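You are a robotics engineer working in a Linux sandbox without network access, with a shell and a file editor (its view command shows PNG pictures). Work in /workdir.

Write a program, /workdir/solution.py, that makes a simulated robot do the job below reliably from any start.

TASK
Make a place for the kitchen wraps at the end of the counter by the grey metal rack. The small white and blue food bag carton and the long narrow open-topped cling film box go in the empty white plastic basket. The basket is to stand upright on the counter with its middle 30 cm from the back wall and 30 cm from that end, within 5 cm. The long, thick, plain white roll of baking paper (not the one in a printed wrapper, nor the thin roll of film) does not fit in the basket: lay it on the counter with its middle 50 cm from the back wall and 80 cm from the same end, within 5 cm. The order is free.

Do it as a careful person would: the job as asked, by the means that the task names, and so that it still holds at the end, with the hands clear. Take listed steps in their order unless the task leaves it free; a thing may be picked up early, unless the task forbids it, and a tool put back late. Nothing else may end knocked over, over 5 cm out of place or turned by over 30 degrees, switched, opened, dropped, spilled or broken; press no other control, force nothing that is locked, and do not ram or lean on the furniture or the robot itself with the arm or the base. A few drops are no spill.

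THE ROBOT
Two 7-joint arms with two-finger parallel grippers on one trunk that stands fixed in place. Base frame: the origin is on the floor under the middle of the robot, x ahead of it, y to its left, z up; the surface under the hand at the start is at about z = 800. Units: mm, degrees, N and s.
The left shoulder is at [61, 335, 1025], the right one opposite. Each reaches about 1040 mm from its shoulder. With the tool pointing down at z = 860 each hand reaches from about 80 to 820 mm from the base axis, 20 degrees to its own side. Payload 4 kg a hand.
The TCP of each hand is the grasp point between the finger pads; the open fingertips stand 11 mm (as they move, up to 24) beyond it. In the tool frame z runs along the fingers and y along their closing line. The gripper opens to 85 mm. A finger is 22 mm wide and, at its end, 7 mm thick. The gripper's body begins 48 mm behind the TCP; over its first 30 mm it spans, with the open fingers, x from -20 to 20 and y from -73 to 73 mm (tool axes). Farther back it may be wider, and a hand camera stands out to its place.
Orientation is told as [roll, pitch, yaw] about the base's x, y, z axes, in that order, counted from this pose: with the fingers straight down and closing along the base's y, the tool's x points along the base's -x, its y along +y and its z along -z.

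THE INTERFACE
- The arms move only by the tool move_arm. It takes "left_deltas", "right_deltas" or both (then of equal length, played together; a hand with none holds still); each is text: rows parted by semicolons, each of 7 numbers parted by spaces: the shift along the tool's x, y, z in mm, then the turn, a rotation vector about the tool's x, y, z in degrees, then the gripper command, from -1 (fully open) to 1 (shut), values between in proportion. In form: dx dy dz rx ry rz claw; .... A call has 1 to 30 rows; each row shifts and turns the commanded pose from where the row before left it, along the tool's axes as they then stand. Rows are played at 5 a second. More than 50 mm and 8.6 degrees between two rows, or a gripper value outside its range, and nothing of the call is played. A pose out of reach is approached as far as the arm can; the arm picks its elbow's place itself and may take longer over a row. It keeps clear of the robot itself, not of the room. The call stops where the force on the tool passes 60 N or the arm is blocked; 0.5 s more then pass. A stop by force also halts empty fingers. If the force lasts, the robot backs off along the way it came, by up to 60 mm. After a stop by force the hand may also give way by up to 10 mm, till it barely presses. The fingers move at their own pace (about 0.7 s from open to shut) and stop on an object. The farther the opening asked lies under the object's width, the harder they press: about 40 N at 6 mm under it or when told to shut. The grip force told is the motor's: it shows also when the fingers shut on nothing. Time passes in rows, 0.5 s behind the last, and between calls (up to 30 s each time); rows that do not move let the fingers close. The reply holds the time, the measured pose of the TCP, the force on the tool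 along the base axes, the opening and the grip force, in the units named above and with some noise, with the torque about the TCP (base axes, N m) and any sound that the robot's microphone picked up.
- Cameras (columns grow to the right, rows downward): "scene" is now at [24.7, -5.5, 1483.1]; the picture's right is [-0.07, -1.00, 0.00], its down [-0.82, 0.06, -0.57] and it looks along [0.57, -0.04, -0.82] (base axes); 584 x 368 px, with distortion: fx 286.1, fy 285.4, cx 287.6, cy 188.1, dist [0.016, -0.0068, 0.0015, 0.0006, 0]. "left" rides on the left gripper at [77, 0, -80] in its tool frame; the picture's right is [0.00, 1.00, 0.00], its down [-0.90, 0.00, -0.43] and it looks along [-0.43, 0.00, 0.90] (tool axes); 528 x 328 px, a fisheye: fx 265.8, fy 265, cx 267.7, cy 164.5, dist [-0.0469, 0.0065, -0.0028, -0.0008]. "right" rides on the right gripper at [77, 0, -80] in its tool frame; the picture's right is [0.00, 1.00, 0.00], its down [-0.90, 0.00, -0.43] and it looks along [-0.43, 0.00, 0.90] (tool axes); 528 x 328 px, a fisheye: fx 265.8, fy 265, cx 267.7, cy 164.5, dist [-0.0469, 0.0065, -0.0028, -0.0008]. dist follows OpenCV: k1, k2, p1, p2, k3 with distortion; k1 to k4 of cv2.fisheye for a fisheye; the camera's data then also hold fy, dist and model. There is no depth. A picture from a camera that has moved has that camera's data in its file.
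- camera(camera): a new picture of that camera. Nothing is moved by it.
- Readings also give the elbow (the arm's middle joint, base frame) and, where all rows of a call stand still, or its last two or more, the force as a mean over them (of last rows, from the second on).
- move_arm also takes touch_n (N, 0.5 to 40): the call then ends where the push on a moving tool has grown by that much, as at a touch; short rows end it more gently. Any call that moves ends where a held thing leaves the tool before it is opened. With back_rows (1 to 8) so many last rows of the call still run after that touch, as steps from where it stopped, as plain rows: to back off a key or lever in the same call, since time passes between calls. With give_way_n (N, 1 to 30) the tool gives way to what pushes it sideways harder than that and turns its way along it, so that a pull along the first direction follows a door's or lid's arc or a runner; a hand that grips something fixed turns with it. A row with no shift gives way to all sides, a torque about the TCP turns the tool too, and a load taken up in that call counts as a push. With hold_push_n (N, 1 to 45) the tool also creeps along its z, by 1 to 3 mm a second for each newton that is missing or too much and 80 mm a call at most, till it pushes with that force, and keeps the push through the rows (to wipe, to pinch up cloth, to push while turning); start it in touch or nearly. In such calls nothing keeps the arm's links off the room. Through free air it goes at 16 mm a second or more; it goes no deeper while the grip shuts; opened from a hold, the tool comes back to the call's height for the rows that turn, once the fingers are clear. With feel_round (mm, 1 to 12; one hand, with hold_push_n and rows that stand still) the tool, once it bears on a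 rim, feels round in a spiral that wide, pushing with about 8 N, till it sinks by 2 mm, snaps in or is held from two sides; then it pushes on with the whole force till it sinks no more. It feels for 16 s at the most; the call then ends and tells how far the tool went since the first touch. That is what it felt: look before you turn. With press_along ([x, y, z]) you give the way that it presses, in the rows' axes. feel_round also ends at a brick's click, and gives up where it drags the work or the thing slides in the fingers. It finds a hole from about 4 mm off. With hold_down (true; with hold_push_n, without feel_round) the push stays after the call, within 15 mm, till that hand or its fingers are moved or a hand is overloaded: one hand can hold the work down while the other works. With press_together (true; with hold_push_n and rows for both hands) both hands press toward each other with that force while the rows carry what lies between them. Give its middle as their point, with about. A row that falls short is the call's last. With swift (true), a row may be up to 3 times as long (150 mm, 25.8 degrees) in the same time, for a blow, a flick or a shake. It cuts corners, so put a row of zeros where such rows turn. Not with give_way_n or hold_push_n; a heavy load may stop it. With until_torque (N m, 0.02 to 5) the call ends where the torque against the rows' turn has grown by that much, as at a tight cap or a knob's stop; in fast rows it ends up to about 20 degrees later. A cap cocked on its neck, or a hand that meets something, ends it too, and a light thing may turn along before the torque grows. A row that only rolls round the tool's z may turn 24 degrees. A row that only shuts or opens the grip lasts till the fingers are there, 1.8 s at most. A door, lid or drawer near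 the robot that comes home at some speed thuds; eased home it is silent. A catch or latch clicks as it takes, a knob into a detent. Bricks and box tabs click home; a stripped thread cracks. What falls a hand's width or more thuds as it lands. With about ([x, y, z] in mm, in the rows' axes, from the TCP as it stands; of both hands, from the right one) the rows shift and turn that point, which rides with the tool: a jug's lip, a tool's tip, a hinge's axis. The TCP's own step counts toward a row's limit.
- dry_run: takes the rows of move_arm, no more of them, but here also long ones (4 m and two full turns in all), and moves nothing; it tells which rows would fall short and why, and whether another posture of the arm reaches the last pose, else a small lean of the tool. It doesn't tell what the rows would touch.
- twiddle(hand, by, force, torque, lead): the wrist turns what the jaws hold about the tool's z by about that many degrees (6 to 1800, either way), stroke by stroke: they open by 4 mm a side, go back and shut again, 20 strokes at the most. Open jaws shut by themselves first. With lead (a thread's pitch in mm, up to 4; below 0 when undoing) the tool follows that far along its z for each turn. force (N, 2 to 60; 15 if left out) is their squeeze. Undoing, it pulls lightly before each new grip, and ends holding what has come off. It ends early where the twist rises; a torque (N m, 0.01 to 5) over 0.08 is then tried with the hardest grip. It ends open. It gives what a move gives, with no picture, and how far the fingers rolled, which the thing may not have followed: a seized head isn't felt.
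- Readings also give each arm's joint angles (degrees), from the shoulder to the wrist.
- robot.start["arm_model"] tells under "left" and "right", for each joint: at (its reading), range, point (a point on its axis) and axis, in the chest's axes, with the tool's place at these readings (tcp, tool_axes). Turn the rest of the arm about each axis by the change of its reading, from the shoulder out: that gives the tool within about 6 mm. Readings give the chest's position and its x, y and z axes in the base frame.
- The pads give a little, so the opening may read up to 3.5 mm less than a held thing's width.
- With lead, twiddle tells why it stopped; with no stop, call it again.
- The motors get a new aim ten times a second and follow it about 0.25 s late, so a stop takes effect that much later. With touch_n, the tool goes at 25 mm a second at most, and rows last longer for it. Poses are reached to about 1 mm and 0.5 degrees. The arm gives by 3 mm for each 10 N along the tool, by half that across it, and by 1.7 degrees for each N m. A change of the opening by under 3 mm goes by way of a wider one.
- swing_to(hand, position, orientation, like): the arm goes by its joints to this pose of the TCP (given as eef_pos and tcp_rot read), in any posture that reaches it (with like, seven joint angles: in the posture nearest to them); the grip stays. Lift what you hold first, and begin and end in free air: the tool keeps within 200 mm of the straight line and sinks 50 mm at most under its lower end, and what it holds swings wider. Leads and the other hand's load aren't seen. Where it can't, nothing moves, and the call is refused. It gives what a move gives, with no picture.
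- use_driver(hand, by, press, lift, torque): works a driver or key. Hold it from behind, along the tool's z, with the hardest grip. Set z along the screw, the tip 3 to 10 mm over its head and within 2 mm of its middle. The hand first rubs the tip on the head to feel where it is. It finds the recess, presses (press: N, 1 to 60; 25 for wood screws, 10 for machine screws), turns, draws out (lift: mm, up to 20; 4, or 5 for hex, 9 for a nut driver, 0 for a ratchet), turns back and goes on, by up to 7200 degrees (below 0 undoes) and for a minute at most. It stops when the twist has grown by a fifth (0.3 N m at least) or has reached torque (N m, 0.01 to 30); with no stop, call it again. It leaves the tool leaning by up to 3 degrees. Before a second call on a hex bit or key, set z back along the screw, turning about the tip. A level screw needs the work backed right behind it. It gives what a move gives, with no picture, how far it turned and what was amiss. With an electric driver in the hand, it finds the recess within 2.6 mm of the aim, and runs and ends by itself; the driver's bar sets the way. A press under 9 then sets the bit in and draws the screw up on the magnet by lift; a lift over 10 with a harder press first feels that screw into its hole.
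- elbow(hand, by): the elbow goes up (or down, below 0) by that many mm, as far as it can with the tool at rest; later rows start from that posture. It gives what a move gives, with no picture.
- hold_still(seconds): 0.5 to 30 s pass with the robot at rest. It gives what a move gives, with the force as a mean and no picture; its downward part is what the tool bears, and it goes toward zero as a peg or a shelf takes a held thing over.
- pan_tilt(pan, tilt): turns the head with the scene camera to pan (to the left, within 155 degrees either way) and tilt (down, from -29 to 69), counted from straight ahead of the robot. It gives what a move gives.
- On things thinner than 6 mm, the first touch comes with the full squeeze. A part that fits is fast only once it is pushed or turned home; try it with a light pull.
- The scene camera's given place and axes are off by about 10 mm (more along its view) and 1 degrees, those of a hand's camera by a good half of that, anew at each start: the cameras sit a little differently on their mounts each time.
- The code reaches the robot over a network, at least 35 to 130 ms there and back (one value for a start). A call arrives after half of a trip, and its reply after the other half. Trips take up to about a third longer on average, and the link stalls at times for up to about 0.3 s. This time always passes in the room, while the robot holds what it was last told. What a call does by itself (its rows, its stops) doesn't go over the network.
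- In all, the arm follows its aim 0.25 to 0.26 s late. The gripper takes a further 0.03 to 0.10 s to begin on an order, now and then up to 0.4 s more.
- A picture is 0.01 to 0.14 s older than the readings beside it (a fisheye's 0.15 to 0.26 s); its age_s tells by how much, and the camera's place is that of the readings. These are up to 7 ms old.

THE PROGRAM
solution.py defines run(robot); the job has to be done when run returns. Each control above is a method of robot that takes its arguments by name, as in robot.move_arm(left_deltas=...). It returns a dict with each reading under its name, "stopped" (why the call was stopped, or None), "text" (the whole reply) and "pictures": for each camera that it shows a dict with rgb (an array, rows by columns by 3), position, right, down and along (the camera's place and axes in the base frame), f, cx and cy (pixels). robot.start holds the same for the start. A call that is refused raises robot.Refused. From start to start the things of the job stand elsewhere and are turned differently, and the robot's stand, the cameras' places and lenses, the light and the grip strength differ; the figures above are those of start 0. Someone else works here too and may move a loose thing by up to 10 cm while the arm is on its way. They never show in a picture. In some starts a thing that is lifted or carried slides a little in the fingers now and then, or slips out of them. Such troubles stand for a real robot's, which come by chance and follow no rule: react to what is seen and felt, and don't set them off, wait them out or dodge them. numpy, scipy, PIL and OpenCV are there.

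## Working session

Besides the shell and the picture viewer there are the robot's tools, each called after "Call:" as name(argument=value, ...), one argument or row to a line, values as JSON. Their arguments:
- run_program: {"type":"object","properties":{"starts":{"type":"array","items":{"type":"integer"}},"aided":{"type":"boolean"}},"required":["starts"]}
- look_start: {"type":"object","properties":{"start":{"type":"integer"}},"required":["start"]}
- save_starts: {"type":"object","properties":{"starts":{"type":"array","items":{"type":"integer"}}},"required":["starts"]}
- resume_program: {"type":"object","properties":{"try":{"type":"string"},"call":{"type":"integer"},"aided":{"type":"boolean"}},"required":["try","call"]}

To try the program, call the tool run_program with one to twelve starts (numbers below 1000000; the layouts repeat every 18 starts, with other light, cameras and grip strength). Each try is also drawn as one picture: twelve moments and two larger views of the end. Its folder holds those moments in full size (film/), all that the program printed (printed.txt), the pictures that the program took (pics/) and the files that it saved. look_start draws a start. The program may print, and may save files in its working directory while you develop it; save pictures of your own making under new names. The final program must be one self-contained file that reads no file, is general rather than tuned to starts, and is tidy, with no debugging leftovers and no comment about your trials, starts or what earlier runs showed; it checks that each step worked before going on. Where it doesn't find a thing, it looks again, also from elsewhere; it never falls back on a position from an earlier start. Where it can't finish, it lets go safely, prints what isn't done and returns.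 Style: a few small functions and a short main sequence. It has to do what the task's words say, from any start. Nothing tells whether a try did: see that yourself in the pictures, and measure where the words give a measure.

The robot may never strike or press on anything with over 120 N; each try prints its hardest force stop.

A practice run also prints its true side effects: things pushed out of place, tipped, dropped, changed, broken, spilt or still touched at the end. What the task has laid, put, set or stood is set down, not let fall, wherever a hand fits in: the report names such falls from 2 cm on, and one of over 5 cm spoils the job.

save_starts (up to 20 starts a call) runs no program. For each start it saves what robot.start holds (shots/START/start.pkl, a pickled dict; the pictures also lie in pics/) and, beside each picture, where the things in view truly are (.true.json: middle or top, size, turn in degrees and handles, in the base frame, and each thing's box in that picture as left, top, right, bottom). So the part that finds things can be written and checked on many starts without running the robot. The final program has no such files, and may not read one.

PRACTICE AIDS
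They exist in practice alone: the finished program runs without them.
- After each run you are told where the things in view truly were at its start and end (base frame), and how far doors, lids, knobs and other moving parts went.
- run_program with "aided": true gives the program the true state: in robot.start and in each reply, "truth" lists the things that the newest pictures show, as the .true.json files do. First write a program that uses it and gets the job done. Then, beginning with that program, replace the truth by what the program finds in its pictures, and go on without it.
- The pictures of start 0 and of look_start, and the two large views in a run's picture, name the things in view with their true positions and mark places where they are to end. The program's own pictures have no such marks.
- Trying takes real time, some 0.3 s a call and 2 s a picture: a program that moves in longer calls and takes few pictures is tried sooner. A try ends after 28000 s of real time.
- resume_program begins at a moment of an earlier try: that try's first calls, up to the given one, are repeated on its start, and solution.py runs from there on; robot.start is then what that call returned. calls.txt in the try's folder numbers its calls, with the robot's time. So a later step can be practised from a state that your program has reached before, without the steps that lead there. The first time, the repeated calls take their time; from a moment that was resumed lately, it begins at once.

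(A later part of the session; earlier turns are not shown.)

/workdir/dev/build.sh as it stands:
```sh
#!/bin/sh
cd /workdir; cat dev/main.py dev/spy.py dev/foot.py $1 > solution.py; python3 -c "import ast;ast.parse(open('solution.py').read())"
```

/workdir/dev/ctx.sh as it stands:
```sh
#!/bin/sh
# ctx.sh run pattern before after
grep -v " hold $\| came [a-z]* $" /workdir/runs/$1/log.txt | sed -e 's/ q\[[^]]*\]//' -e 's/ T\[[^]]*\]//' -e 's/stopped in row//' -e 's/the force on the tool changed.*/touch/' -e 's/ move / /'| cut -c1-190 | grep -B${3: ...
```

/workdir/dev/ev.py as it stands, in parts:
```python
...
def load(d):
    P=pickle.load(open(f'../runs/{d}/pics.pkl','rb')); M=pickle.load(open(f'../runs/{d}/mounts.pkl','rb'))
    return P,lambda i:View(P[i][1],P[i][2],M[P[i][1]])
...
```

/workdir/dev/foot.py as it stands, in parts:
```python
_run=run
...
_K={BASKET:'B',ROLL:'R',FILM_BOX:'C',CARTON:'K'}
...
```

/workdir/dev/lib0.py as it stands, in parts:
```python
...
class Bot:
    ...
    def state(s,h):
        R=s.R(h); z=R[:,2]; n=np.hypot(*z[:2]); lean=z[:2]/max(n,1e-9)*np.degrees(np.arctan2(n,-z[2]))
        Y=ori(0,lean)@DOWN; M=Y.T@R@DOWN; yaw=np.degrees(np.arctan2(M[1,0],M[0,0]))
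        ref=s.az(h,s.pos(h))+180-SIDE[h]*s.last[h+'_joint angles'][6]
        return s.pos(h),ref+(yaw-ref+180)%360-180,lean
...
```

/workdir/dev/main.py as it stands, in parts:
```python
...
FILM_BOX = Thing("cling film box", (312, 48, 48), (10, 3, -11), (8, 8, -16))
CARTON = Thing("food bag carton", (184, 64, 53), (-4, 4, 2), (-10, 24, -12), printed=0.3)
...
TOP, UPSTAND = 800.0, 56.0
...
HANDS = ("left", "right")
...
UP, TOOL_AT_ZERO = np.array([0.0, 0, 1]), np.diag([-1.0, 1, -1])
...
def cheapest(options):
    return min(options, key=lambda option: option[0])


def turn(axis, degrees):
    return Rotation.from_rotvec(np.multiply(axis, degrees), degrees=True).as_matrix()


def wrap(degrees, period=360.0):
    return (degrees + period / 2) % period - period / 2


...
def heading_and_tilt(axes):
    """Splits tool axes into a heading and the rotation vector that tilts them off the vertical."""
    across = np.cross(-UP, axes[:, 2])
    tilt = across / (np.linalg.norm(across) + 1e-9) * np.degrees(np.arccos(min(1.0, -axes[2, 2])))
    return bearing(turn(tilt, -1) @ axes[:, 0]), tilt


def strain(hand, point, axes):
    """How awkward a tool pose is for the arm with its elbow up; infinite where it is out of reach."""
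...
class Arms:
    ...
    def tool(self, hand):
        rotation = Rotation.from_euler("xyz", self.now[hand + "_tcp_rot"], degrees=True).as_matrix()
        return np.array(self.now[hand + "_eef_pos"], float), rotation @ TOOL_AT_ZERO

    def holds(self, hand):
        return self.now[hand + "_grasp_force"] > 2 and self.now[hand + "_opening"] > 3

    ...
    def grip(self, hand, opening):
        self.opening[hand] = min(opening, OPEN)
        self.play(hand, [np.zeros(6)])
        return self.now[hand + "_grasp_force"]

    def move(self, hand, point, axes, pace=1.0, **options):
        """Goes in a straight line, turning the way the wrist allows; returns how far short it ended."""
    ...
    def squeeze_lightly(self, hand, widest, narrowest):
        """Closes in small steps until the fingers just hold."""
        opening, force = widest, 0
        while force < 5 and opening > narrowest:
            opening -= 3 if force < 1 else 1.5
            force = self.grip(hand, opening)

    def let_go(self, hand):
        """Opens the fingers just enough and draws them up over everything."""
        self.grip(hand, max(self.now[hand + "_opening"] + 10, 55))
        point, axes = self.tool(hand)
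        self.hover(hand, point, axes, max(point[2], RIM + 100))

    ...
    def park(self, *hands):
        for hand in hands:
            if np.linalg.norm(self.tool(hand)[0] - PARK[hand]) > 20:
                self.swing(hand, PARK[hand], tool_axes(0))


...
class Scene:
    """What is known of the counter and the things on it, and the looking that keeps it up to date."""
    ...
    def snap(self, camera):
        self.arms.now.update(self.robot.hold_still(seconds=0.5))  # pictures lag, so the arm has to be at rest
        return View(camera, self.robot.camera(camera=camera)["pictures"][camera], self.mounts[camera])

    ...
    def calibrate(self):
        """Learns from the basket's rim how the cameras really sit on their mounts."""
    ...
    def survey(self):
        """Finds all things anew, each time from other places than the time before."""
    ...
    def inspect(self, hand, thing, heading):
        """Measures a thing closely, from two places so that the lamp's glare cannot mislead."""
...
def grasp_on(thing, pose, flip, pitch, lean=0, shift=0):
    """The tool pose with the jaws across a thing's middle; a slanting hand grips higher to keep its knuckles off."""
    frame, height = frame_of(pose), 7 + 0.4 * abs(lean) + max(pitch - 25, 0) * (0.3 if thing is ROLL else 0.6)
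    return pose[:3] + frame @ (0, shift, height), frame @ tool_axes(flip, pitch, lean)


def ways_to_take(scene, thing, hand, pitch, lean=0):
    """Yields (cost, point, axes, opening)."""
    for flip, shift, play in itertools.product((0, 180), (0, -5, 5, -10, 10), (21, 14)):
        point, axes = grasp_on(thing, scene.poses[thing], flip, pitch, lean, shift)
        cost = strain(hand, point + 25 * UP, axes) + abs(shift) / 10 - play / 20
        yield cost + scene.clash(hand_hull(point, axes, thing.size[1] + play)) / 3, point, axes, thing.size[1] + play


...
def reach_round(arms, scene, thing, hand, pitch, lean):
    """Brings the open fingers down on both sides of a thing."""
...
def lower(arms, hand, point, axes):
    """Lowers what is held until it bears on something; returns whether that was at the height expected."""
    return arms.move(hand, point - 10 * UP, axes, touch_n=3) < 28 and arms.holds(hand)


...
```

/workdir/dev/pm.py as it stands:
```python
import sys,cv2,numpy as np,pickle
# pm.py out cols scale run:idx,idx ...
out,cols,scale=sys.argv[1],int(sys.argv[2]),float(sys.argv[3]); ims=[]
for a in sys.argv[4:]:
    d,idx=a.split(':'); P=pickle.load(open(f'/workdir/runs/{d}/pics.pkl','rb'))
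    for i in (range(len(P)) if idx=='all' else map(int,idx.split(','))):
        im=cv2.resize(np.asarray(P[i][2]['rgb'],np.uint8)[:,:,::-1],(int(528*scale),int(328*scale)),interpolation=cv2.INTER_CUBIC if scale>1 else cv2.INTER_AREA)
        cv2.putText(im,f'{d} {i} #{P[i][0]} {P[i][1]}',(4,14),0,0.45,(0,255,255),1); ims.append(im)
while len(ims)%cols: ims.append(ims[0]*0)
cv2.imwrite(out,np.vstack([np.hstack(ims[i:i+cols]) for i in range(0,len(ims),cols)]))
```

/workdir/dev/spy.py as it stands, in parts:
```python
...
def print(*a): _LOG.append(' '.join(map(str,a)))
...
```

Call:
run_program(
  starts=[1],
  aided=true,
)

```text
start 1: the program ran to its end; ended at 593 s after 268 calls; force stops 0; side effects: none; picture: runs/015_start1/film.png
truly, at the start (base frame, mm): food bag carton middle [843.0, 126.0, 826.0], turned 81.0 degrees; white basket top [417.0, 136.0, 804.0], turned -84.0 degrees; cling film box middle [530.0, 468.0, 824.0], turned -148.0 degrees; white basket middle [417.0, 136.0, 857.0], turned -84.0 degrees; counter end top [730.0, -400.0, 800.0], turned -90.0 degrees; unwrapped baking paper roll middle [697.0, 156.0, 825.0], turned 72.0 degrees; black counter top [660.0, 490.0, 800.0], turned -90.0 degrees
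truly, at the end (base frame, mm): food bag carton middle [712.0, -358.0, 830.0], turned 97.0 degrees; white basket top [750.0, -352.0, 804.0], turned -83.0 degrees; cling film box middle [787.0, -347.0, 833.0], turned 96.0 degrees; white basket middle [750.0, -352.0, 857.0], turned -83.0 degrees; unwrapped baking paper roll middle [550.0, 151.0, 826.0], turned 72.0 degrees; black counter top [660.0, 490.0, 800.0], turned -90.0 degrees
truly, parts that move: carton flap turns from 0 (shut) to 170 (open) degrees: 0 at the start, 0 to 0 on the way, 0 at the end; kitchen scale tare button slides from 0 (shut) to 2 (open) mm: -0 at the start, -0 to -0 on the way, -0 at the end; kettle switch turns from 0 (shut) to 14 (open) degrees: 0 at the start, 0 to 0 on the way, 0 at the end; right wide cupboard door turns from 0 (shut) to 108 (open) degrees: 0 at the start, 0 to 0 on the way, 0 at the end; kettle lid turns from 0 (shut) to 82 (open) degrees: -0 at the start, -0 to -0 on the way, -0 at the end; second drawer slides from 0 (shut) to 595 (open) mm: 0 at the start, 0 to 0 on the way, 0 at the end; third drawer slides from 0 (shut) to 595 (open) mm: 0 at the start, 0 to 0 on the way, 0 at the end
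Looking again: the cling film box slipped out. Looking again: the cling film box slipped out. Everything is in place. t=593 cpu=78
```

```bash
cd /workdir/dev && ./ctx.sh 015_start1 "CHOOSE_HOLD \('(left', .*, (12|24)|right)" 0 26 | grep -v "FIT\|swin" | cut -c1-150; ./ctx.sh 015_start1 "slipped" 1 0 | cut -c1-130
```

```text
   CHOOSE_HOLD ('left', 10, 24)
#142 330.9 l p[838 127 953] r[-24 9 77] F[0.3 0.3 0.2] o85.1 g0.1 
#143 333.9 l p[837 126 893] r[-25 9 76] F[0.5 -0.9 0.2] o85.1 g0.0 
   BELOW K 1.11 94
#146 340.2 l p[837 127 844] r[-24 9 76] F[-0.4 0.3 1.0] o85.1 g0.2 
#147 341.2 l p[837 127 844] r[-24 9 77] F[0.1 -0.5 1.4] o74.5 g0.1 K(842, 126, 826, 81, 0) 
#148 345.4 l p[773 141 848] r[-24 8 76] F[-0.6 -0.2 0.2] o74.5 g0.0 K(777, 139, 826, 80, 0) R(687, 159, 825, 72, 23) STOP  6 (left hand): touch
#149 346.3 l p[773 141 849] r[-24 8 76] F[0.5 -0.4 0.8] o85.3 g0.1 R(685, 160, 826, 72, 28) 
#150 347.9 l p[774 141 1016] r[-24 8 77] F[0.7 0.1 0.0] o85.3 g0.1 R(696, 156, 826, 72, 2) 
#155 356.4 l p[344 420 1165] r[-0 25 -180] F[0.1 -0.6 0.9] o85.3 g0.0 
   CHOOSE_HOLD ('right', 50, 0)
#174 396.9 r p[777 135 954] r[4 52 -97] F[0.5 0.4 -0.1] o85.1 g0.0 
#175 399.7 r p[777 141 896] r[0 51 -100] F[0.4 0.0 -0.3] o85.1 g0.0 
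   BELOW K 1.12 74
#178 405.7 r p[777 140 851] r[0 50 -100] F[-0.8 0.1 0.1] o85.1 g0.2 
#179 406.6 r p[777 140 851] r[0 50 -100] F[-0.6 0.8 0.0] o73.3 g0.1 
#180 407.9 r p[777 140 851] r[0 50 -100] F[-0.9 0.0 -0.3] o70.2 g0.1 
#181 408.7 r p[777 140 851] r[0 50 -100] F[0.0 0.2 0.0] o67.4 g0.1 
#182 410.0 r p[777 140 851] r[0 50 -100] F[0.0 0.5 0.2] o64.0 g0.2 
#183 410.8 r p[777 140 852] r[0 50 -100] F[0.6 -0.4 0.5] o63.3 g5.2 
#184 412.6 r p[778 140 993] r[6 53 -96] F[-0.1 -0.8 -0.3] o63.3 g5.5 K(779, 140, 966, 80, 6) 
#185 415.8 r p[376 131 988] r[0 50 -83] F[0.1 0.0 0.2] o63.3 g4.8 K(376, 131, 961, 97, 2) 
#190 424.6 r p[378 132 856] r[0 50 -84] F[0.6 0.1 -0.4] o63.3 g5.5 K(378, 131, 831, 96, 0) STOP  4 (right hand): touch
#191 425.6 r p[378 132 856] r[0 50 -84] F[0.7 0.1 0.0] o74.2 g0.0 K(379, 131, 830, 96, 0) 
#192 427.1 r p[380 131 1015] r[0 50 -84] F[-0.3 -0.4 0.2] o74.2 g0.0 
#194 431.0 r p[336 93 1074] r[0 25 -84] F[0.2 0.5 0.1] o85.3 g0.1 
#54 139.9 l p[528 467 965] r[0 10 -148] F[0.2 -0.1 0.4] o40.5 g0.1 C(529, 469, 824, -148, 0) STOP  6 (left hand): the held thing l
Looking again: the cling film box slipped out.
--
#87 220.5 l p[530 468 970] r[-0 10 -148] F[-0.3 0.5 -0.6] o37.6 g0.0 C(529, 468, 824, -148, 0) 
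Looking again: the cling film box slipped out.
```

```bash
cd /workdir/dev && cat > drop.py <<'E'

def test(robot):
    """Development only: lets things fall on the way, to practise the recovery."""
    rng=np.random.default_rng(int(abs(np.sum(robot.start['pictures']['scene']['rgb'][::7,::7].astype(int)))))
    left={FILM_BOX:1,CARTON:1}; state={}
    old_hover=Arms.hover; old_carry=carry
    def hover(self,hand,point,axes,height,pace=1.0):
        th=state.get('thing'); p,a=self.tool(hand)
        if pace==0.7 and left.get(th) and self.holds(hand) and np.linalg.norm((point-p)[:2])>100:
            left[th]-=1; d=np.linalg.norm((point-p)[:2]); f=max(0.2,1-rng.uniform(20,230)/d)
            (h0,t0),(h1,t1)=heading_and_tilt(a),heading_and_tilt(axes)
            old_hover(self,hand,p+f*(point-p),turn(UP,f*wrap(h1-h0))@a,height,pace)
            self.grip(hand,85); self.robot.hold_still(seconds=1); self.snap('scene'); print(f'DROP {th.name[:4]} {robot.T.get(_K[th])} B{robot.T.get("B")}'); return 0
        return old_hover(self,hand,point,axes,height,pace)
    def new_carry(arms,scene,thing,*a):
        state['thing']=thing; return old_carry(arms,scene,thing,*a)
    Arms.hover=hover; globals()['carry']=new_carry
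    _run(robot)
E
./build.sh dev/drop.py
```

```text
(no output)
```

Call:
run_program(
  starts=[7,9,10,12],
  aided=true,
)

```text
start 7: the program ran to its end; ended at 199 s after 87 calls; force stops 0; side effects: none; picture: runs/016_start7/film.png
truly, at the start (base frame, mm): food bag carton middle [727.0, -163.0, 826.0], turned 119.0 degrees; white basket top [400.0, -72.0, 804.0], turned -90.0 degrees; cling film box middle [503.0, 376.0, 824.0], turned 114.0 degrees; white basket middle [400.0, -72.0, 857.0], turned -90.0 degrees; counter end top [630.0, -450.0, 800.0], turned -90.0 degrees; unwrapped baking paper roll middle [729.0, 50.0, 825.0], turned 21.0 degrees; black counter top [560.0, 440.0, 800.0], turned -90.0 degrees; carton flap middle [682.0, -82.0, 824.0], turned to 0.0 degrees (shut 0.0, open 170.0)
truly, at the end (base frame, mm): food bag carton middle [727.0, -163.0, 826.0], turned 119.0 degrees; white basket top [400.0, -72.0, 804.0], turned -90.0 degrees; cling film box middle [428.0, 108.0, 939.0], turned 102.0 degrees; white basket middle [400.0, -72.0, 857.0], turned -90.0 degrees; counter end top [630.0, -450.0, 800.0], turned -90.0 degrees; unwrapped baking paper roll middle [729.0, 50.0, 825.0], turned 21.0 degrees; black counter top [560.0, 440.0, 800.0], turned -90.0 degrees; top drawer middle [512.0, 45.0, 675.0], slid to 0.0 (shut 0.0, open 595.0); kitchen scale tare button middle [677.0, 268.0, 819.0], slid to -0.0 (shut 0.0, open 2.0); carton flap middle [682.0, -82.0, 824.0], turned to 0.0 degrees (shut 0.0, open 170.0); kitchen scale middle [760.0, 328.0, 809.0], turned -87.0 degrees; second drawer middle [512.0, 45.0, 539.0], slid to 0.0 (shut 0.0, open 595.0)
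truly, parts that move: carton flap turns from 0 (shut) to 170 (open) degrees: 0 at the start, 0 to 0 on the way, 0 at the end; kitchen scale tare button slides from 0 (shut) to 2 (open) mm: -0 at the start, -0 to -0 on the way, -0 at the end; kettle switch turns from 0 (shut) to 14 (open) degrees: 0 at the start, 0 to 0 on the way, 0 at the end; kettle lid turns from 0 (shut) to 82 (open) degrees: -0 at the start, -0 to -0 on the way, -0 at the end; second drawer slides from 0 (shut) to 595 (open) mm: 0 at the start, 0 to 0 on the way, 0 at the end; top drawer slides from 0 (shut) to 595 (open) mm: 0 at the start, 0 to 0 on the way, 0 at the end
Looking again: the cling film box has moved. Crash  not arms.holds(hand):
       ~~~~~~~~~~^^^^^^^^^^^^^^^^^^^^^^^^^^^^^^^^^^^^^
  File "solution.py", line 794, in hover
    self.grip(hand,85); self.robot.hold_still(seconds=1); self.snap('scene'); print(f'DROP {th.name[:4]} {robot.T.get(_K[th])} B{robot.T.get("B")}'); return 0
                                                          ^^^^^^^^^
AttributeError: 'Arms' object has no attribute 'snap'
 t=199 cpu=27

start 9: the program ran to its end; ended at 222 s after 86 calls; force stops 0; side effects: none; picture: runs/016_start9/film.png
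truly, at the start (base frame, mm): food bag carton middle [634.0, -38.0, 826.0], turned 172.0 degrees; white basket top [352.0, -62.0, 804.0], turned -90.0 degrees; cling film box middle [298.0, 360.0, 824.0], turned -136.0 degrees; white basket middle [352.0, -62.0, 857.0], turned -90.0 degrees; counter end top [630.0, -450.0, 800.0], turned -90.0 degrees; unwrapped baking paper roll middle [460.0, 192.0, 825.0], turned 1.0 degrees; black counter top [560.0, 440.0, 800.0], turned -90.0 degrees; carton flap middle [542.0, -26.0, 824.0], turned to 0.0 degrees (shut 0.0, open 170.0); kitchen scale tare button middle [645.0, 340.0, 819.0], slid to -0.0 (shut 0.0, open 2.0)
truly, at the end (base frame, mm): food bag carton middle [634.0, -38.0, 826.0], turned 172.0 degrees; white basket top [352.0, -62.0, 804.0], turned -90.0 degrees; cling film box middle [355.0, 10.0, 893.0], turned -102.0 degrees; white basket middle [352.0, -62.0, 857.0], turned -90.0 degrees; counter end top [630.0, -450.0, 800.0], turned -90.0 degrees; unwrapped baking paper roll middle [460.0, 192.0, 825.0], turned 1.0 degrees; black counter top [560.0, 440.0, 800.0], turned -90.0 degrees; carton flap middle [542.0, -26.0, 824.0], turned to 0.0 degrees (shut 0.0, open 170.0); rear dust tab middle [541.0, -47.0, 827.0], turned to 0.0 degrees (shut 0.0, open 150.0); top drawer middle [512.0, 45.0, 675.0], slid to 0.0 (shut 0.0, open 595.0); kitchen scale tare button middle [645.0, 340.0, 819.0], slid to -0.0 (shut 0.0, open 2.0)
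truly, parts that move: carton flap turns from 0 (shut) to 170 (open) degrees: 0 at the start, 0 to 0 on the way, 0 at the end; kitchen scale tare button slides from 0 (shut) to 2 (open) mm: -0 at the start, -0 to -0 on the way, -0 at the end; right wide cupboard door turns from 0 (shut) to 108 (open) degrees: 0 at the start, 0 to 0 on the way, 0 at the end; rear dust tab turns from 0 (shut) to 150 (open) degrees: 0 at the start, 0 to 0 on the way, 0 at the end; top drawer slides from 0 (shut) to 595 (open) mm: 0 at the start, 0 to 0 on the way, 0 at the end
Crash  not arms.holds(hand):
       ~~~~~~~~~~^^^^^^^^^^^^^^^^^^^^^^^^^^^^^^^^^^^^^
  File "solution.py", line 794, in hover
    self.grip(hand,85); self.robot.hold_still(seconds=1); self.snap('scene'); print(f'DROP {th.name[:4]} {robot.T.get(_K[th])} B{robot.T.get("B")}'); return 0
                                                          ^^^^^^^^^
AttributeError: 'Arms' object has no attribute 'snap'
 t=222 cpu=28

start 10: the program ran to its end; ended at 138 s after 57 calls; force stops 0; side effects: none; picture: runs/016_start10/film.png
truly, at the start (base frame, mm): food bag carton middle [757.0, 52.0, 826.0], turned 98.0 degrees; white basket top [469.0, -28.0, 804.0], turned 171.0 degrees; cling film box middle [507.0, 336.0, 824.0], turned -167.0 degrees; white basket middle [469.0, -28.0, 857.0], turned 171.0 degrees; counter end top [680.0, -400.0, 800.0], turned -90.0 degrees; unwrapped baking paper roll middle [633.0, 223.0, 825.0], turned -177.0 degrees; black counter top [610.0, 490.0, 800.0], turned -90.0 degrees
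truly, at the end (base frame, mm): food bag carton middle [757.0, 52.0, 826.0], turned 98.0 degrees; white basket top [469.0, -28.0, 804.0], turned 171.0 degrees; cling film box middle [495.0, 216.0, 875.0], turned -175.0 degrees; white basket middle [469.0, -28.0, 857.0], turned 171.0 degrees; counter end top [680.0, -400.0, 800.0], turned -90.0 degrees; unwrapped baking paper roll middle [633.0, 223.0, 825.0], turned -177.0 degrees; black counter top [610.0, 490.0, 800.0], turned -90.0 degrees; top drawer middle [562.0, 95.0, 675.0], slid to 0.0 (shut 0.0, open 595.0); kitchen scale middle [810.0, 369.0, 809.0], turned -87.0 degrees
truly, parts that move: carton flap turns from 0 (shut) to 170 (open) degrees: 0 at the start, 0 to 0 on the way, 0 at the end; kitchen scale tare button slides from 0 (shut) to 2 (open) mm: -0 at the start, -0 to -0 on the way, -0 at the end; second drawer slides from 0 (shut) to 595 (open) mm: 0 at the start, 0 to 0 on the way, 0 at the end; kettle switch turns from 0 (shut) to 14 (open) degrees: 0 at the start, 0 to 0 on the way, 0 at the end; top drawer slides from 0 (shut) to 595 (open) mm: 0 at the start, 0 to 0 on the way, 0 at the end
Crash  not arms.holds(hand):
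       ~~~~~~~~~~^^^^^^^^^^^^^^^^^^^^^^^^^^^^^^^^^^^^^
  File "solution.py", line 794, in hover
    self.grip(hand,85); self.robot.hold_still(seconds=1); self.snap('scene'); print(f'DROP {th.name[:4]} {robot.T.get(_K[th])} B{robot.T.get("B")}'); return 0
                                                          ^^^^^^^^^
AttributeError: 'Arms' object has no attribute 'snap'
 t=138 cpu=15

start 12: the program ran to its end; ended at 147 s after 57 calls; force stops 0; side effects: foil box tipped; foil box was dropped, not set down; picture: runs/016_start12/film.png
truly, at the start (base frame, mm): food bag carton middle [771.0, -66.0, 826.0], turned -11.0 degrees; white basket top [436.0, -92.0, 804.0], turned -9.0 degrees; cling film box middle [352.0, 375.0, 824.0], turned 133.0 degrees; white basket middle [436.0, -92.0, 857.0], turned -9.0 degrees; counter end top [630.0, -500.0, 800.0], turned -90.0 degrees; unwrapped baking paper roll middle [665.0, 129.0, 825.0], turned 0.0 degrees; black counter top [560.0, 390.0, 800.0], turned -90.0 degrees; kitchen scale tare button middle [677.0, 234.0, 819.0], slid to -0.0 (shut 0.0, open 2.0)
truly, at the end (base frame, mm): food bag carton middle [771.0, -66.0, 826.0], turned -11.0 degrees; white basket top [435.0, -96.0, 804.0], turned -9.0 degrees; cling film box middle [385.0, 103.0, 824.0], turned 151.0 degrees; white basket middle [435.0, -96.0, 857.0], turned -9.0 degrees; counter end top [630.0, -500.0, 800.0], turned -90.0 degrees; unwrapped baking paper roll middle [665.0, 129.0, 825.0], turned 0.0 degrees; black counter top [560.0, 390.0, 800.0], turned -90.0 degrees; top drawer middle [512.0, -5.0, 675.0], slid to 0.0 (shut 0.0, open 595.0); kitchen scale middle [760.0, 294.0, 809.0], turned -87.0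 degrees
truly, parts that move: kitchen scale tare button slides from 0 (shut) to 2 (open) mm: -0 at the start, -0 to -0 on the way, -0 at the end; carton flap turns from 0 (shut) to 170 (open) degrees: 0 at the start, 0 to 0 on the way, 0 at the end; kettle switch turns from 0 (shut) to 14 (open) degrees: 0 at the start, 0 to 0 on the way, 0 at the end; right wide cupboard door turns from 0 (shut) to 108 (open) degrees: 0 at the start, 0 to 0 on the way, 0 at the end; top drawer slides from 0 (shut) to 595 (open) mm: 0 at the start, 0 to 0 on the way, 0 at the end
Crash  not arms.holds(hand):
       ~~~~~~~~~~^^^^^^^^^^^^^^^^^^^^^^^^^^^^^^^^^^^^^
  File "solution.py", line 794, in hover
    self.grip(hand,85); self.robot.hold_still(seconds=1); self.snap('scene'); print(f'DROP {th.name[:4]} {robot.T.get(_K[th])} B{robot.T.get("B")}'); return 0
                                                          ^^^^^^^^^
AttributeError: 'Arms' object has no attribute 'snap'
 t=147 cpu=15
```

```bash
cd /workdir/dev && sed -i "s/self.snap('scene')/self.robot.camera(camera='scene')/" drop.py && ./build.sh dev/drop.py
```

```text
(no output)
```

Call:
run_program(
  starts=[12],
  aided=true,
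)

```text
start 12: the program ran to its end; ended at 1054 s after 421 calls; force stops 0; side effects: foil box tipped; picture: runs/017_start12/film.png
truly, at the start (base frame, mm): food bag carton middle [771.0, -66.0, 826.0], turned -11.0 degrees; white basket top [436.0, -92.0, 804.0], turned -9.0 degrees; cling film box middle [352.0, 375.0, 824.0], turned 133.0 degrees; white basket middle [436.0, -92.0, 857.0], turned -9.0 degrees; counter end top [630.0, -500.0, 800.0], turned -90.0 degrees; unwrapped baking paper roll middle [665.0, 129.0, 825.0], turned 0.0 degrees; black counter top [560.0, 390.0, 800.0], turned -90.0 degrees; kitchen scale tare button middle [677.0, 234.0, 819.0], slid to -0.0 (shut 0.0, open 2.0)
truly, at the end (base frame, mm): food bag carton middle [772.0, -471.0, 918.0], turned -25.0 degrees; white basket top [649.0, -449.0, 804.0], turned -9.0 degrees; cling film box middle [654.0, -415.0, 832.0], turned 171.0 degrees; white basket middle [649.0, -449.0, 857.0], turned -9.0 degrees; counter end top [630.0, -500.0, 800.0], turned -90.0 degrees; unwrapped baking paper roll middle [453.0, 52.0, 825.0], turned -1.0 degrees; black counter top [560.0, 390.0, 800.0], turned -90.0 degrees; large folded baking paper sheet middle [397.0, 700.0, 800.0], its own corners [[318.0, 520.0, 800.0], [318.0, 520.0, 800.0], [317.0, 880.0, 800.0], [317.0, 880.0, 800.0]], 52% lying open
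truly, parts that move: kitchen scale tare button slides from 0 (shut) to 2 (open) mm: -0 at the start, -0 to -0 on the way, -0 at the end; carton flap turns from 0 (shut) to 170 (open) degrees: 0 at the start, 0 to 0 on the way, -0 at the end; kettle switch turns from 0 (shut) to 14 (open) degrees: 0 at the start, 0 to 0 on the way, 0 at the end; right wide cupboard door turns from 0 (shut) to 108 (open) degrees: 0 at the start, 0 to 0 on the way, 0 at the end; second drawer slides from 0 (shut) to 595 (open) mm: 0 at the start, 0 to 0 on the way, 0 at the end; third drawer slides from 0 (shut) to 595 (open) mm: 0 at the start, 0 to 0 on the way, 0 at the end; rear dust tab turns from 0 (shut) to 150 (open) degrees: -0 at the start, -0 to -0 on the way, -0 at the end; kettle lid turns from 0 (shut) to 82 (open) degrees: -0 at the start, -0 to -0 on the way, -0 at the end
DROP clin (383, 103, 824, 152, 90) B(435, -96, 857, -9, 0) Looking again: the cling film box slipped out. DROP food (573, -119, 924, -18, 30) B(435, -97, 857, -9, 0) Looking again: the food bag carton slipped out. Looking again: the hand did not get above the food bag carton. Looking again: the hand did not get above the food bag carton. Looking again: the food bag carton is not where it was. Looking again: the hand did not get above the food bag carton. Looking again: the basket is not where it was. Looking again: the hand did not get above the food bag carton. Looking again: the hand did not get above the food bag carton. Not in place: food bag carton. t=1054 cpu=295
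```

```bash
cd /workdir/dev && ./ctx.sh 017_start12 "DROP food" 0 150 | grep -E "FIT K|CHOOSE|Looking|BELOW|STOP|FIT B n[25]" | cut -c1-170; python3 - <<'E'
import pickle
P=pickle.load(open('/workdir/runs/017_start12/pics.pkl','rb'))
print([(i,p[0],p[1][0]) for i,p in enumerate(P)][15:60])
E
```

```text
Looking again: the food bag carton slipped out.
   FIT B n5 [370 650 0 100 0] 0.80 [434 -97 858 -9 0] err[-1 -0 0 -0]
   FIT K n5 [370 650 0 100 0] 0.50 [414 552 826 0 0] err[-391 566 -94 22]
   FIT K n5 [90 90 0 100 0] 0.33 [400 -29 832 -11 0] err[-187 22 -88 11]
   FIT K n5 [50 50 30 15 30] 0.54 [394 556 827 -2 29] err[-411 561 -94 20]
   FIT K n5 [300 300 60 100 70] 0.68 [561 -121 938 -20 -9] err[-3 -4 17 2]
   CHOOSE_HOLD ('right', 0, 0)
   FIT B n2 [120 120 0 40 0] 0.59 [435 -97 858 -9 0] err[0 0 0 -0]
   FIT K n2 [370 650 0 100 0] 0.48 [745 317 826 3 0] err[3 472 -94 25]
   FIT K n2 [90 90 0 100 0] 0.38 [382 -31 832 3 0] err[-202 14 -88 25]
   FIT K n2 [50 50 30 15 30] 0.65 [738 286 854 0 -2] err[9 440 -67 22]
   FIT K n2 [300 300 60 100 70] 0.62 [566 -120 927 -21 -29] err[1 -1 6 1]
Looking again: the hand did not get above the food bag carton.
   FIT B n5 [370 650 0 100 0] 0.86 [434 -98 858 -10 0] err[-1 -2 0 -1]
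   FIT K n5 [370 650 0 100 0] 0.48 [748 245 826 3 0] err[34 406 -94 25]
   FIT K n5 [90 90 0 100 0] 0.40 [441 -151 832 -9 0] err[-103 -76 -88 13]
   FIT K n5 [50 50 30 15 30] 0.55 [747 244 831 4 5] err[33 405 -90 26]
   FIT K n5 [300 300 60 100 70] 0.75 [560 -121 939 -20 -8] err[-4 -4 18 2]
   CHOOSE_HOLD ('right', 0, 0)
   FIT B n2 [120 120 0 40 0] 0.53 [466 -100 858 -11 0] err[31 2 0 -2]
   FIT K n2 [370 650 0 100 0] 0.48 [745 318 826 3 0] err[3 472 -94 25]
   FIT K n2 [90 90 0 100 0] 0.30 [388 -31 832 9 0] err[-197 15 -88 31]
   FIT K n2 [50 50 30 15 30] 0.65 [738 286 854 -1 -3] err[9 441 -67 21]
   FIT K n2 [300 300 60 100 70] 0.63 [566 -121 939 -22 -48] err[2 -2 18 0]
Looking again: the hand did not get above the food bag carton.
   FIT B n5 [370 650 0 100 0] 0.82 [433 -97 858 -10 0] err[-2 -0 0 -1]
   FIT K n5 [370 650 0 100 0] 0.53 [412 552 826 -0 0] err[-393 565 -94 22]
   FIT K n5 [90 90 0 100 0] 0.36 [381 -30 832 0 0] err[-204 14 -88 22]
   FIT K n5 [50 50 30 15 30] 0.57 [390 556 836 -1 30] err[-415 560 -85 21]
   FIT K n5 [300 300 60 100 70] 0.57 [561 -120 934 -19 -2] err[-3 -2 13 3]
   CHOOSE_HOLD ('left', 0, 0)
   FIT K n2 [370 650 0 100 0] 0.39 [502 208 826 -78 0] err[-182 280 -94 -56]
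   FIT K n2 [90 90 0 100 0] 0.34 [468 -40 832 -9 0] err[-120 37 -88 13]
   FIT K n2 [50 50 30 15 30] 0.34 [471 9 866 -7 1] err[-135 83 -55 15]
   FIT K n2 [300 300 60 100 70] 0.48 [508 170 862 -81 70] err[-161 247 -59 -59]
Looking again: the food bag carton is not where it was.
   FIT B n5 [370 650 0 100 0] 0.81 [434 -96 858 -9 0] err[-1 0 0 -0]
   FIT K n5 [370 650 0 100 0] 0.50 [413 552 826 -1 0] err[-392 565 -94 21]
   FIT K n5 [90 90 0 100 0] 0.32 [401 -28 832 -10 0] err[-187 23 -88 12]
   FIT K n5 [50 50 30 15 30] 0.54 [394 555 827 -2 29] err[-411 561 -94 20]
   FIT K n5 [300 300 60 100 70] 0.66 [561 -123 936 -20 -8] err[-2 -5 15 2]
   CHOOSE_HOLD ('right', 0, 0)
   FIT B n2 [120 120 0 40 0] 0.51 [467 -102 858 -9 0] err[33 -0 0 -0]
   FIT K n2 [370 650 0 100 0] 0.48 [744 317 826 3 0] err[3 472 -94 25]
   FIT K n2 [90 90 0 100 0] 0.27 [389 -32 832 8 0] err[-196 15 -88 30]
   FIT K n2 [50 50 30 15 30] 0.65 [740 289 851 1 -2] err[9 444 -70 23]
   FIT K n2 [300 300 60 100 70] 0.63 [566 -122 940 -22 -47] err[2 -2 19 0]
Looking again: the hand did not get above the food bag carton.
   FIT B n5 [370 650 0 100 0] 0.86 [434 -99 858 -10 0] err[-0 -2 0 -1]
   FIT K n5 [370 650 0 100 0] 0.48 [748 245 826 3 0] err[34 406 -94 25]
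   FIT K n5 [90 90 0 100 0] 0.41 [441 -151 832 -9 0] err[-103 -76 -88 13]
   FIT K n5 [50 50 30 15 30] 0.55 [747 244 832 4 5] err[33 405 -89 26]
   FIT K n5 [300 300 60 100 70] 0.74 [567 -121 923 -21 -28] err[3 -1 2 1]
   CHOOSE_HOLD ('right', 0, 0)
   FIT B n2 [120 120 0 40 0] 0.50 [477 -104 858 -8 0] err[42 -0 0 1]
Looking again: the basket is not where it was.
   FIT B n5 [370 650 0 100 0] 0.81 [433 -97 858 -10 0] err[-2 -0 0 -1]
   FIT K n5 [370 650 0 100 0] 0.41 [748 329 826 -10 0] err[2 484 -94 12]
   FIT K n5 [90 90 0 100 0] 0.37 [380 -30 832 1 0] err[-205 13 -88 23]
   FIT K n5 [50 50 30 15 30] 0.49 [379 -47 863 -11 -27] err[-200 -3 -58 11]
   FIT K n5 [300 300 60 100 70] 0.58 [562 -120 935 -19 -2] err[-3 -2 14 3]
[(15, 44, 'l'), (16, 47, 'l'), (17, 51, 'l'), (18, 58, 's'), (19, 63, 's'), (20, 66, 'l'), (21, 69, 'l'), (22, 73, 'r'), (23, 76, 'r'), (24, 80, 'l'), (25, 83, 'l'), (26, 87, 'l'), (27, 95, 's'), (28, 99, 'l'), (29, 102, 'l'), (30, 106, 'r'), (31, 109, 'r'), (32, 113, 'l'), (33, 116, 'l'), (34, 120, 'l'), (35, 126, 'l'), (36, 128, 's'), (37, 135, 'l'), (38, 138, 'l'), (39, 142, 'r'), (40, 145, 'r'), (41, 149, 'r'), (42, 161, 's'), (43, 166, 's'), (44, 169, 'l'), (45, 172, 'l'), (46, 176, 'r'), (47, 179, 'r'), (48, 182, 'r'), (49, 185, 'r'), (50, 188, 's'), (51, 191, 'l'), (52, 194, 'l'), (53, 198, 'r'), (54, 201, 'r'), (55, 204, 'r'), (56, 207, 'r'), (57, 210, 's'), (58, 213, 'l'), (59, 216, 'l')]
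```

```bash
cd /workdir/dev && python3 pm.py /tmp/a.png 3 1 017_start12:43,45,46,47,48,49
```

```text
(no output)
```

View /tmp/a.png

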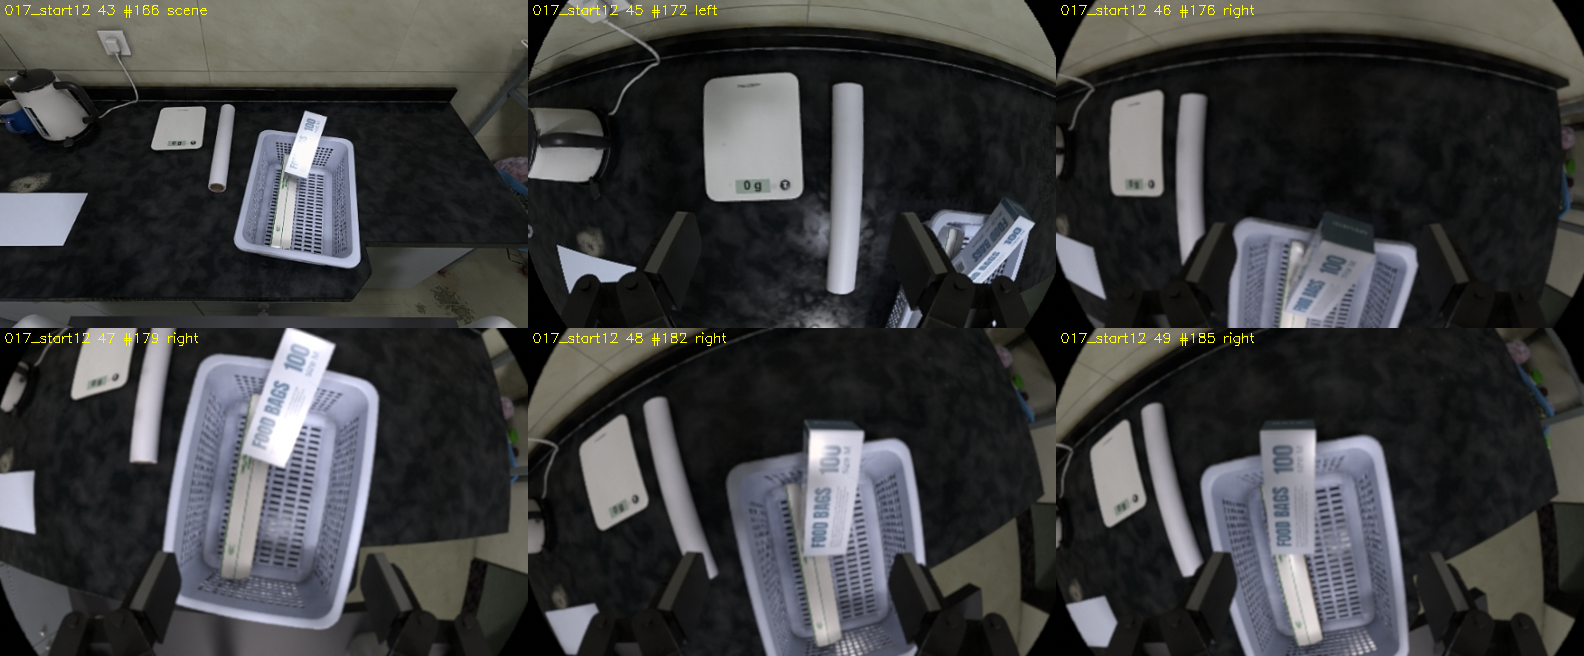

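```bash
cd /workdir && python3 - <<'E'
import json,glob
j=json.load(open(sorted(glob.glob('shots/3/pics/*scene*.true.json')+glob.glob('shots/3/*scene*.true.json'))[0]))
for t in (j if isinstance(j,list) else j.get('things',j)):
    if any(k in t['name'] for k in ('carton','film')): print(t)
E
nproc; free -g | head -2; cd dev; python3 pm.py /tmp/a.png 2 1.5 017_start12:15,17,24,26,39,41
```

```text
{'name': 'food bag carton', 'centre': [725.0, -208.0, 826.0], 'size': [184.0, 64.0, 53.0], 'yaw': -145.0, 'tilt': 0, 'foot_top_z': [800.0, 853.0], 'box': [283, 115, 328, 154]}
{'name': 'cling film box', 'centre': [405.0, 383.0, 824.0], 'size': [312.0, 48.0, 48.0], 'yaw': -143.0, 'tilt': 0, 'foot_top_z': [800.0, 848.0], 'box': [106, 196, 175, 273]}
{'name': 'carton flap', 'centre': [649.0, -262.0, 824.0], 'handles': [[648.0, -262.0, 806.0]], 'moves': 'turns', 'axis': [-0.58, 0.82, 0.0], 'pivot': [649.0, -262.0, 853.0], 'now': 0.0, 'shut_open': [0.0, 170.0], 'box': [316, 136, 329, 154]}
2
               total        used        free      shared  buff/cache   available
Mem:               3           0           3           0           0           3
```

View /tmp/a.png

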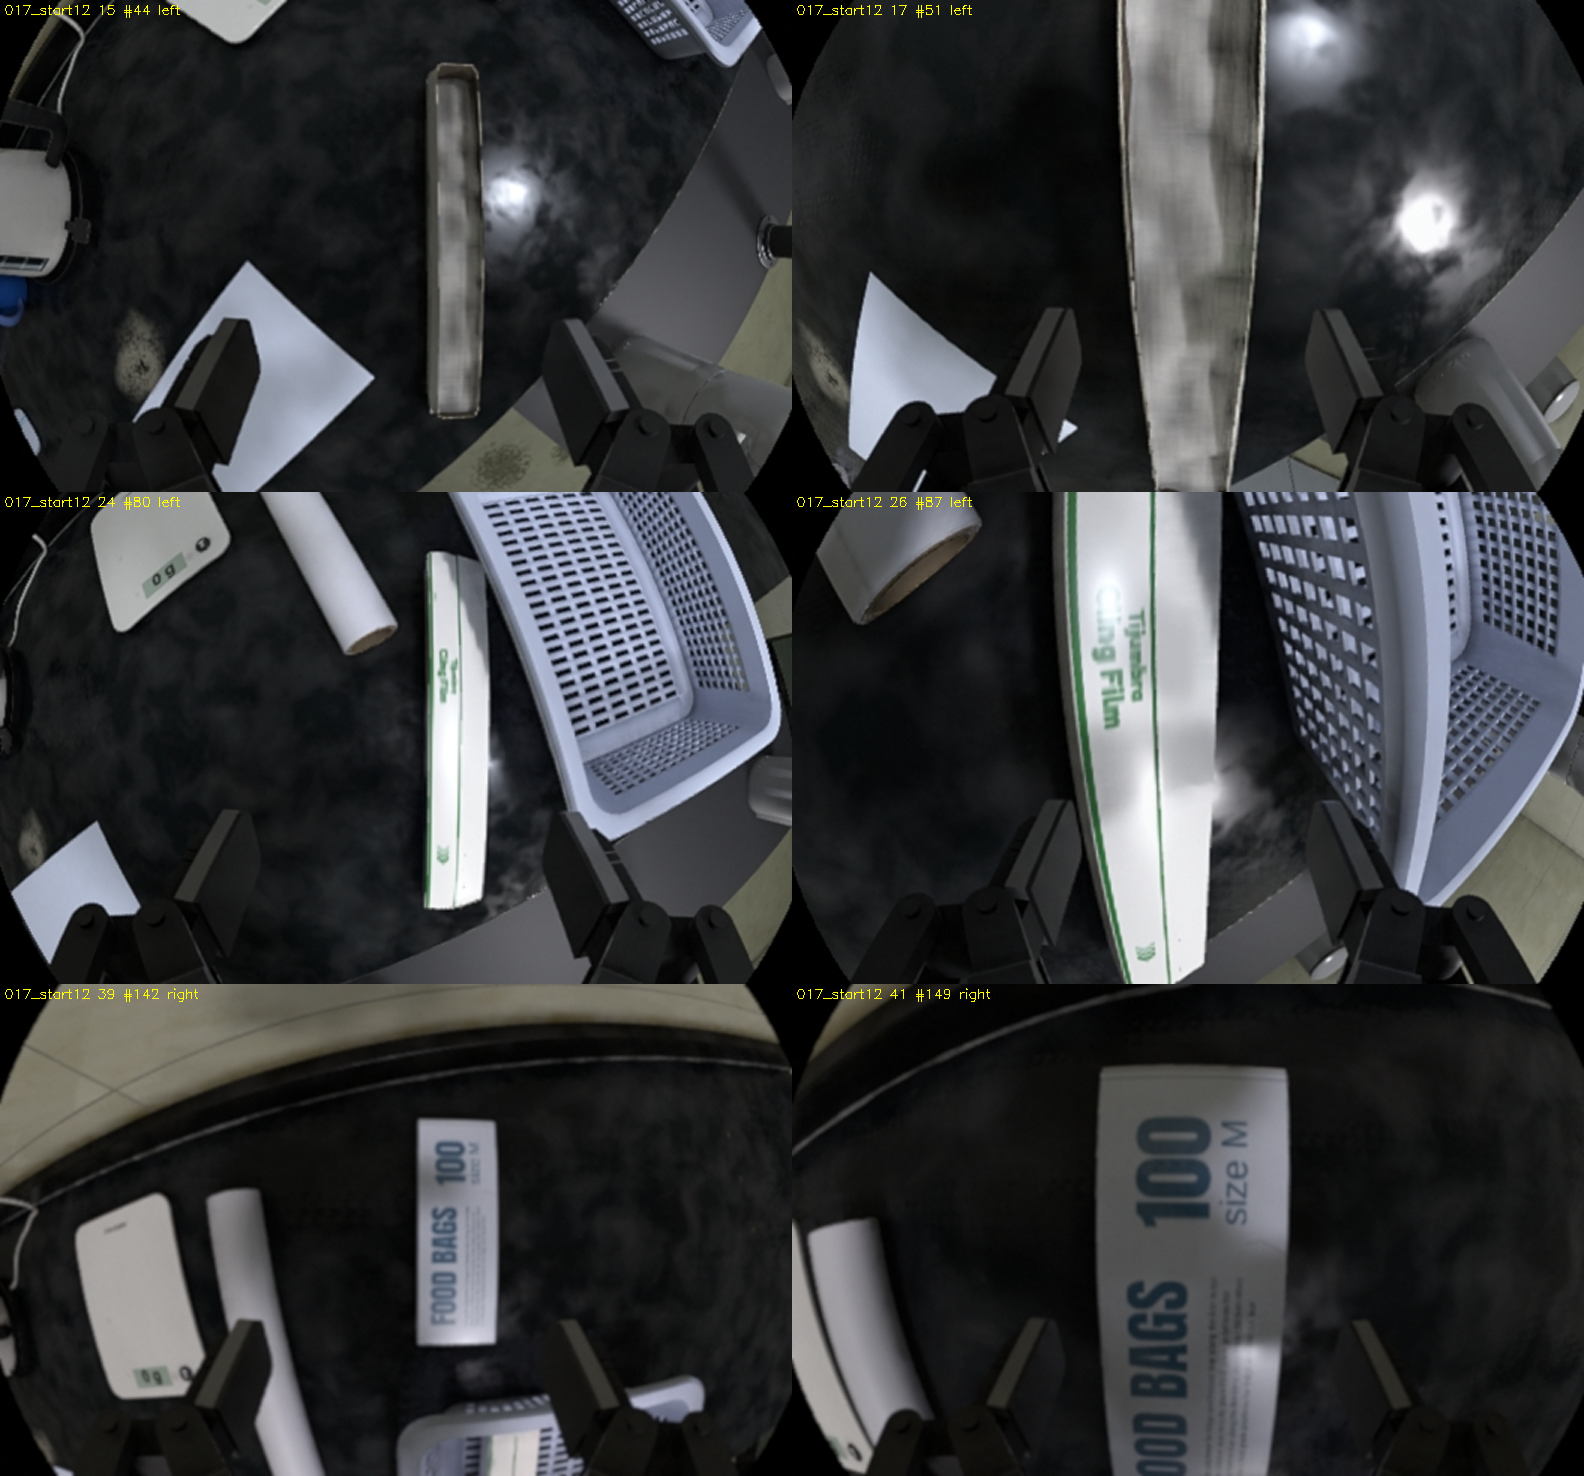

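```bash
cd /workdir/dev && cat > tip.py <<'E'

def test(robot):
    arms=Arms(robot); scene=Scene(arms); scene.calibrate(); scene.wall,scene.end=robot.T['W']; scene.survey()
    for thing,hand,spot,n in ((FILM_BOX,'left',(520,330),4),(CARTON,'right',(680,-400),5)):
        for i in range(n):
            v=robot.T[_K[thing]]; scene.poses[thing]=np.array([v[0],v[1],TOP+thing.size[2]/2,v[3],0.])
            pitch=10 if i==0 else 0
            axes=cheapest(ways_to_take(scene,thing,hand,pitch,0))[2]
            try: scene.inspect(hand,thing,heading_and_tilt(axes)[0])
            except Trouble as e: print('T',e)
            old=Scene.is_below; Scene.is_below=lambda s,h,t:old(s,h,t) or True
            reach_round(arms,scene,thing,hand,pitch,0); Scene.is_below=old
            if thing is CARTON: arms.squeeze_lightly(hand,76,43)
            else: arms.grip(hand,40)
            p,a=arms.tool(hand); arms.hover(hand,p,a,p[2]+(140 if i==0 else 50)); scene.snap(hand)
            ways=[]
            for flip in (0,180):
                pose=np.array([*spot,TOP+36,90,0.]); pt,ax=grasp_on(thing,pose,flip,pitch); R=turn((0,-1,0),55)
                pt,ax=pose[:3]+R@(pt-pose[:3]),R@ax; ways.append((strain(hand,pt,ax),pt,ax))
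            c,pt,ax=cheapest(ways); print('   strain',[w[0] for w in ways])
            arms.hover(hand,pt,ax,p[2]+(140 if i==0 else 50),0.7); print('   lower',lower(arms,hand,pt,ax))
            pt=arms.tool(hand)[0]+3*UP; arms.move(hand,pt,ax); arms.grip(hand,arms.now[hand+'_opening']+7)
            arms.move(hand,pt-70*ax[:,2],ax,pace=0.2); arms.let_go(hand); scene.snap('scene'); print('TIP',robot.T[_K[thing]])
    arms.park(*HANDS)
E
./build.sh dev/tip.py
```

```text
(no output)
```

Call:
run_program(
  starts=[12],
  aided=true,
)

```text
start 12: the program ran to its end; ended at 309 s after 142 calls; force stops 0; side effects: none; picture: runs/018_start12/film.png
truly, at the start (base frame, mm): food bag carton middle [771.0, -66.0, 826.0], turned -11.0 degrees; white basket top [436.0, -92.0, 804.0], turned -9.0 degrees; cling film box middle [352.0, 375.0, 824.0], turned 133.0 degrees; white basket middle [436.0, -92.0, 857.0], turned -9.0 degrees; counter end top [630.0, -500.0, 800.0], turned -90.0 degrees; unwrapped baking paper roll middle [665.0, 129.0, 825.0], turned 0.0 degrees; black counter top [560.0, 390.0, 800.0], turned -90.0 degrees; kitchen scale tare button middle [677.0, 234.0, 819.0], slid to -0.0 (shut 0.0, open 2.0)
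truly, at the end (base frame, mm): food bag carton middle [771.0, -66.0, 826.0], turned -11.0 degrees; white basket top [436.0, -92.0, 804.0], turned -9.0 degrees; cling film box middle [461.0, 343.0, 824.0], turned -91.0 degrees; white basket middle [436.0, -92.0, 857.0], turned -9.0 degrees; counter end top [630.0, -500.0, 800.0], turned -90.0 degrees; unwrapped baking paper roll middle [665.0, 129.0, 825.0], turned 0.0 degrees; black counter top [560.0, 390.0, 800.0], turned -90.0 degrees; carton flap middle [862.0, -85.0, 824.0], turned to 0.0 degrees (shut 0.0, open 170.0); large folded baking paper sheet middle [397.0, 700.0, 800.0], its own corners [[318.0, 520.0, 800.0], [318.0, 520.0, 800.0], [317.0, 880.0, 800.0], [317.0, 880.0, 800.0]], 52% lying open; kitchen scale tare button middle [677.0, 234.0, 819.0], slid to -0.0 (shut 0.0, open 2.0)
truly, parts that move: kitchen scale tare button slides from 0 (shut) to 2 (open) mm: -0 at the start, -0 to -0 on the way, -0 at the end; carton flap turns from 0 (shut) to 170 (open) degrees: 0 at the start, 0 to 0 on the way, 0 at the end; kettle switch turns from 0 (shut) to 14 (open) degrees: 0 at the start, 0 to 0 on the way, 0 at the end; right wide cupboard door turns from 0 (shut) to 108 (open) degrees: 0 at the start, 0 to 0 on the way, 0 at the end; kettle lid turns from 0 (shut) to 82 (open) degrees: -0 at the start, -0 to -0 on the way, -0 at the end; second drawer slides from 0 (shut) to 595 (open) mm: 0 at the start, 0 to 0 on the way, 0 at the end
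TIP (541, 328, 824, 92, 0) TIP (559, 326, 824, -105, 0) TIP (545, 330, 824, -91, 0) TIP (461, 343, 824, -91, 0) Crash est') or _run)(spy)
         ~~~~~~~~~~~~~~~~~~~~~~~~~~~~~~~^^^^^
  File "solution.py", line 793, in test
    reach_round(arms,scene,thing,hand,pitch,0); Scene.is_below=old
    ~~~~~~~~~~~^^^^^^^^^^^^^^^^^^^^^^^^^^^^^^^
  File "solution.py", line 585, in reach_round
    raise Trouble(f"the hand did not get above the {thing.name}")
<run_path>.Trouble: the hand did not get above the food bag carton
 t=309 cpu=19
```

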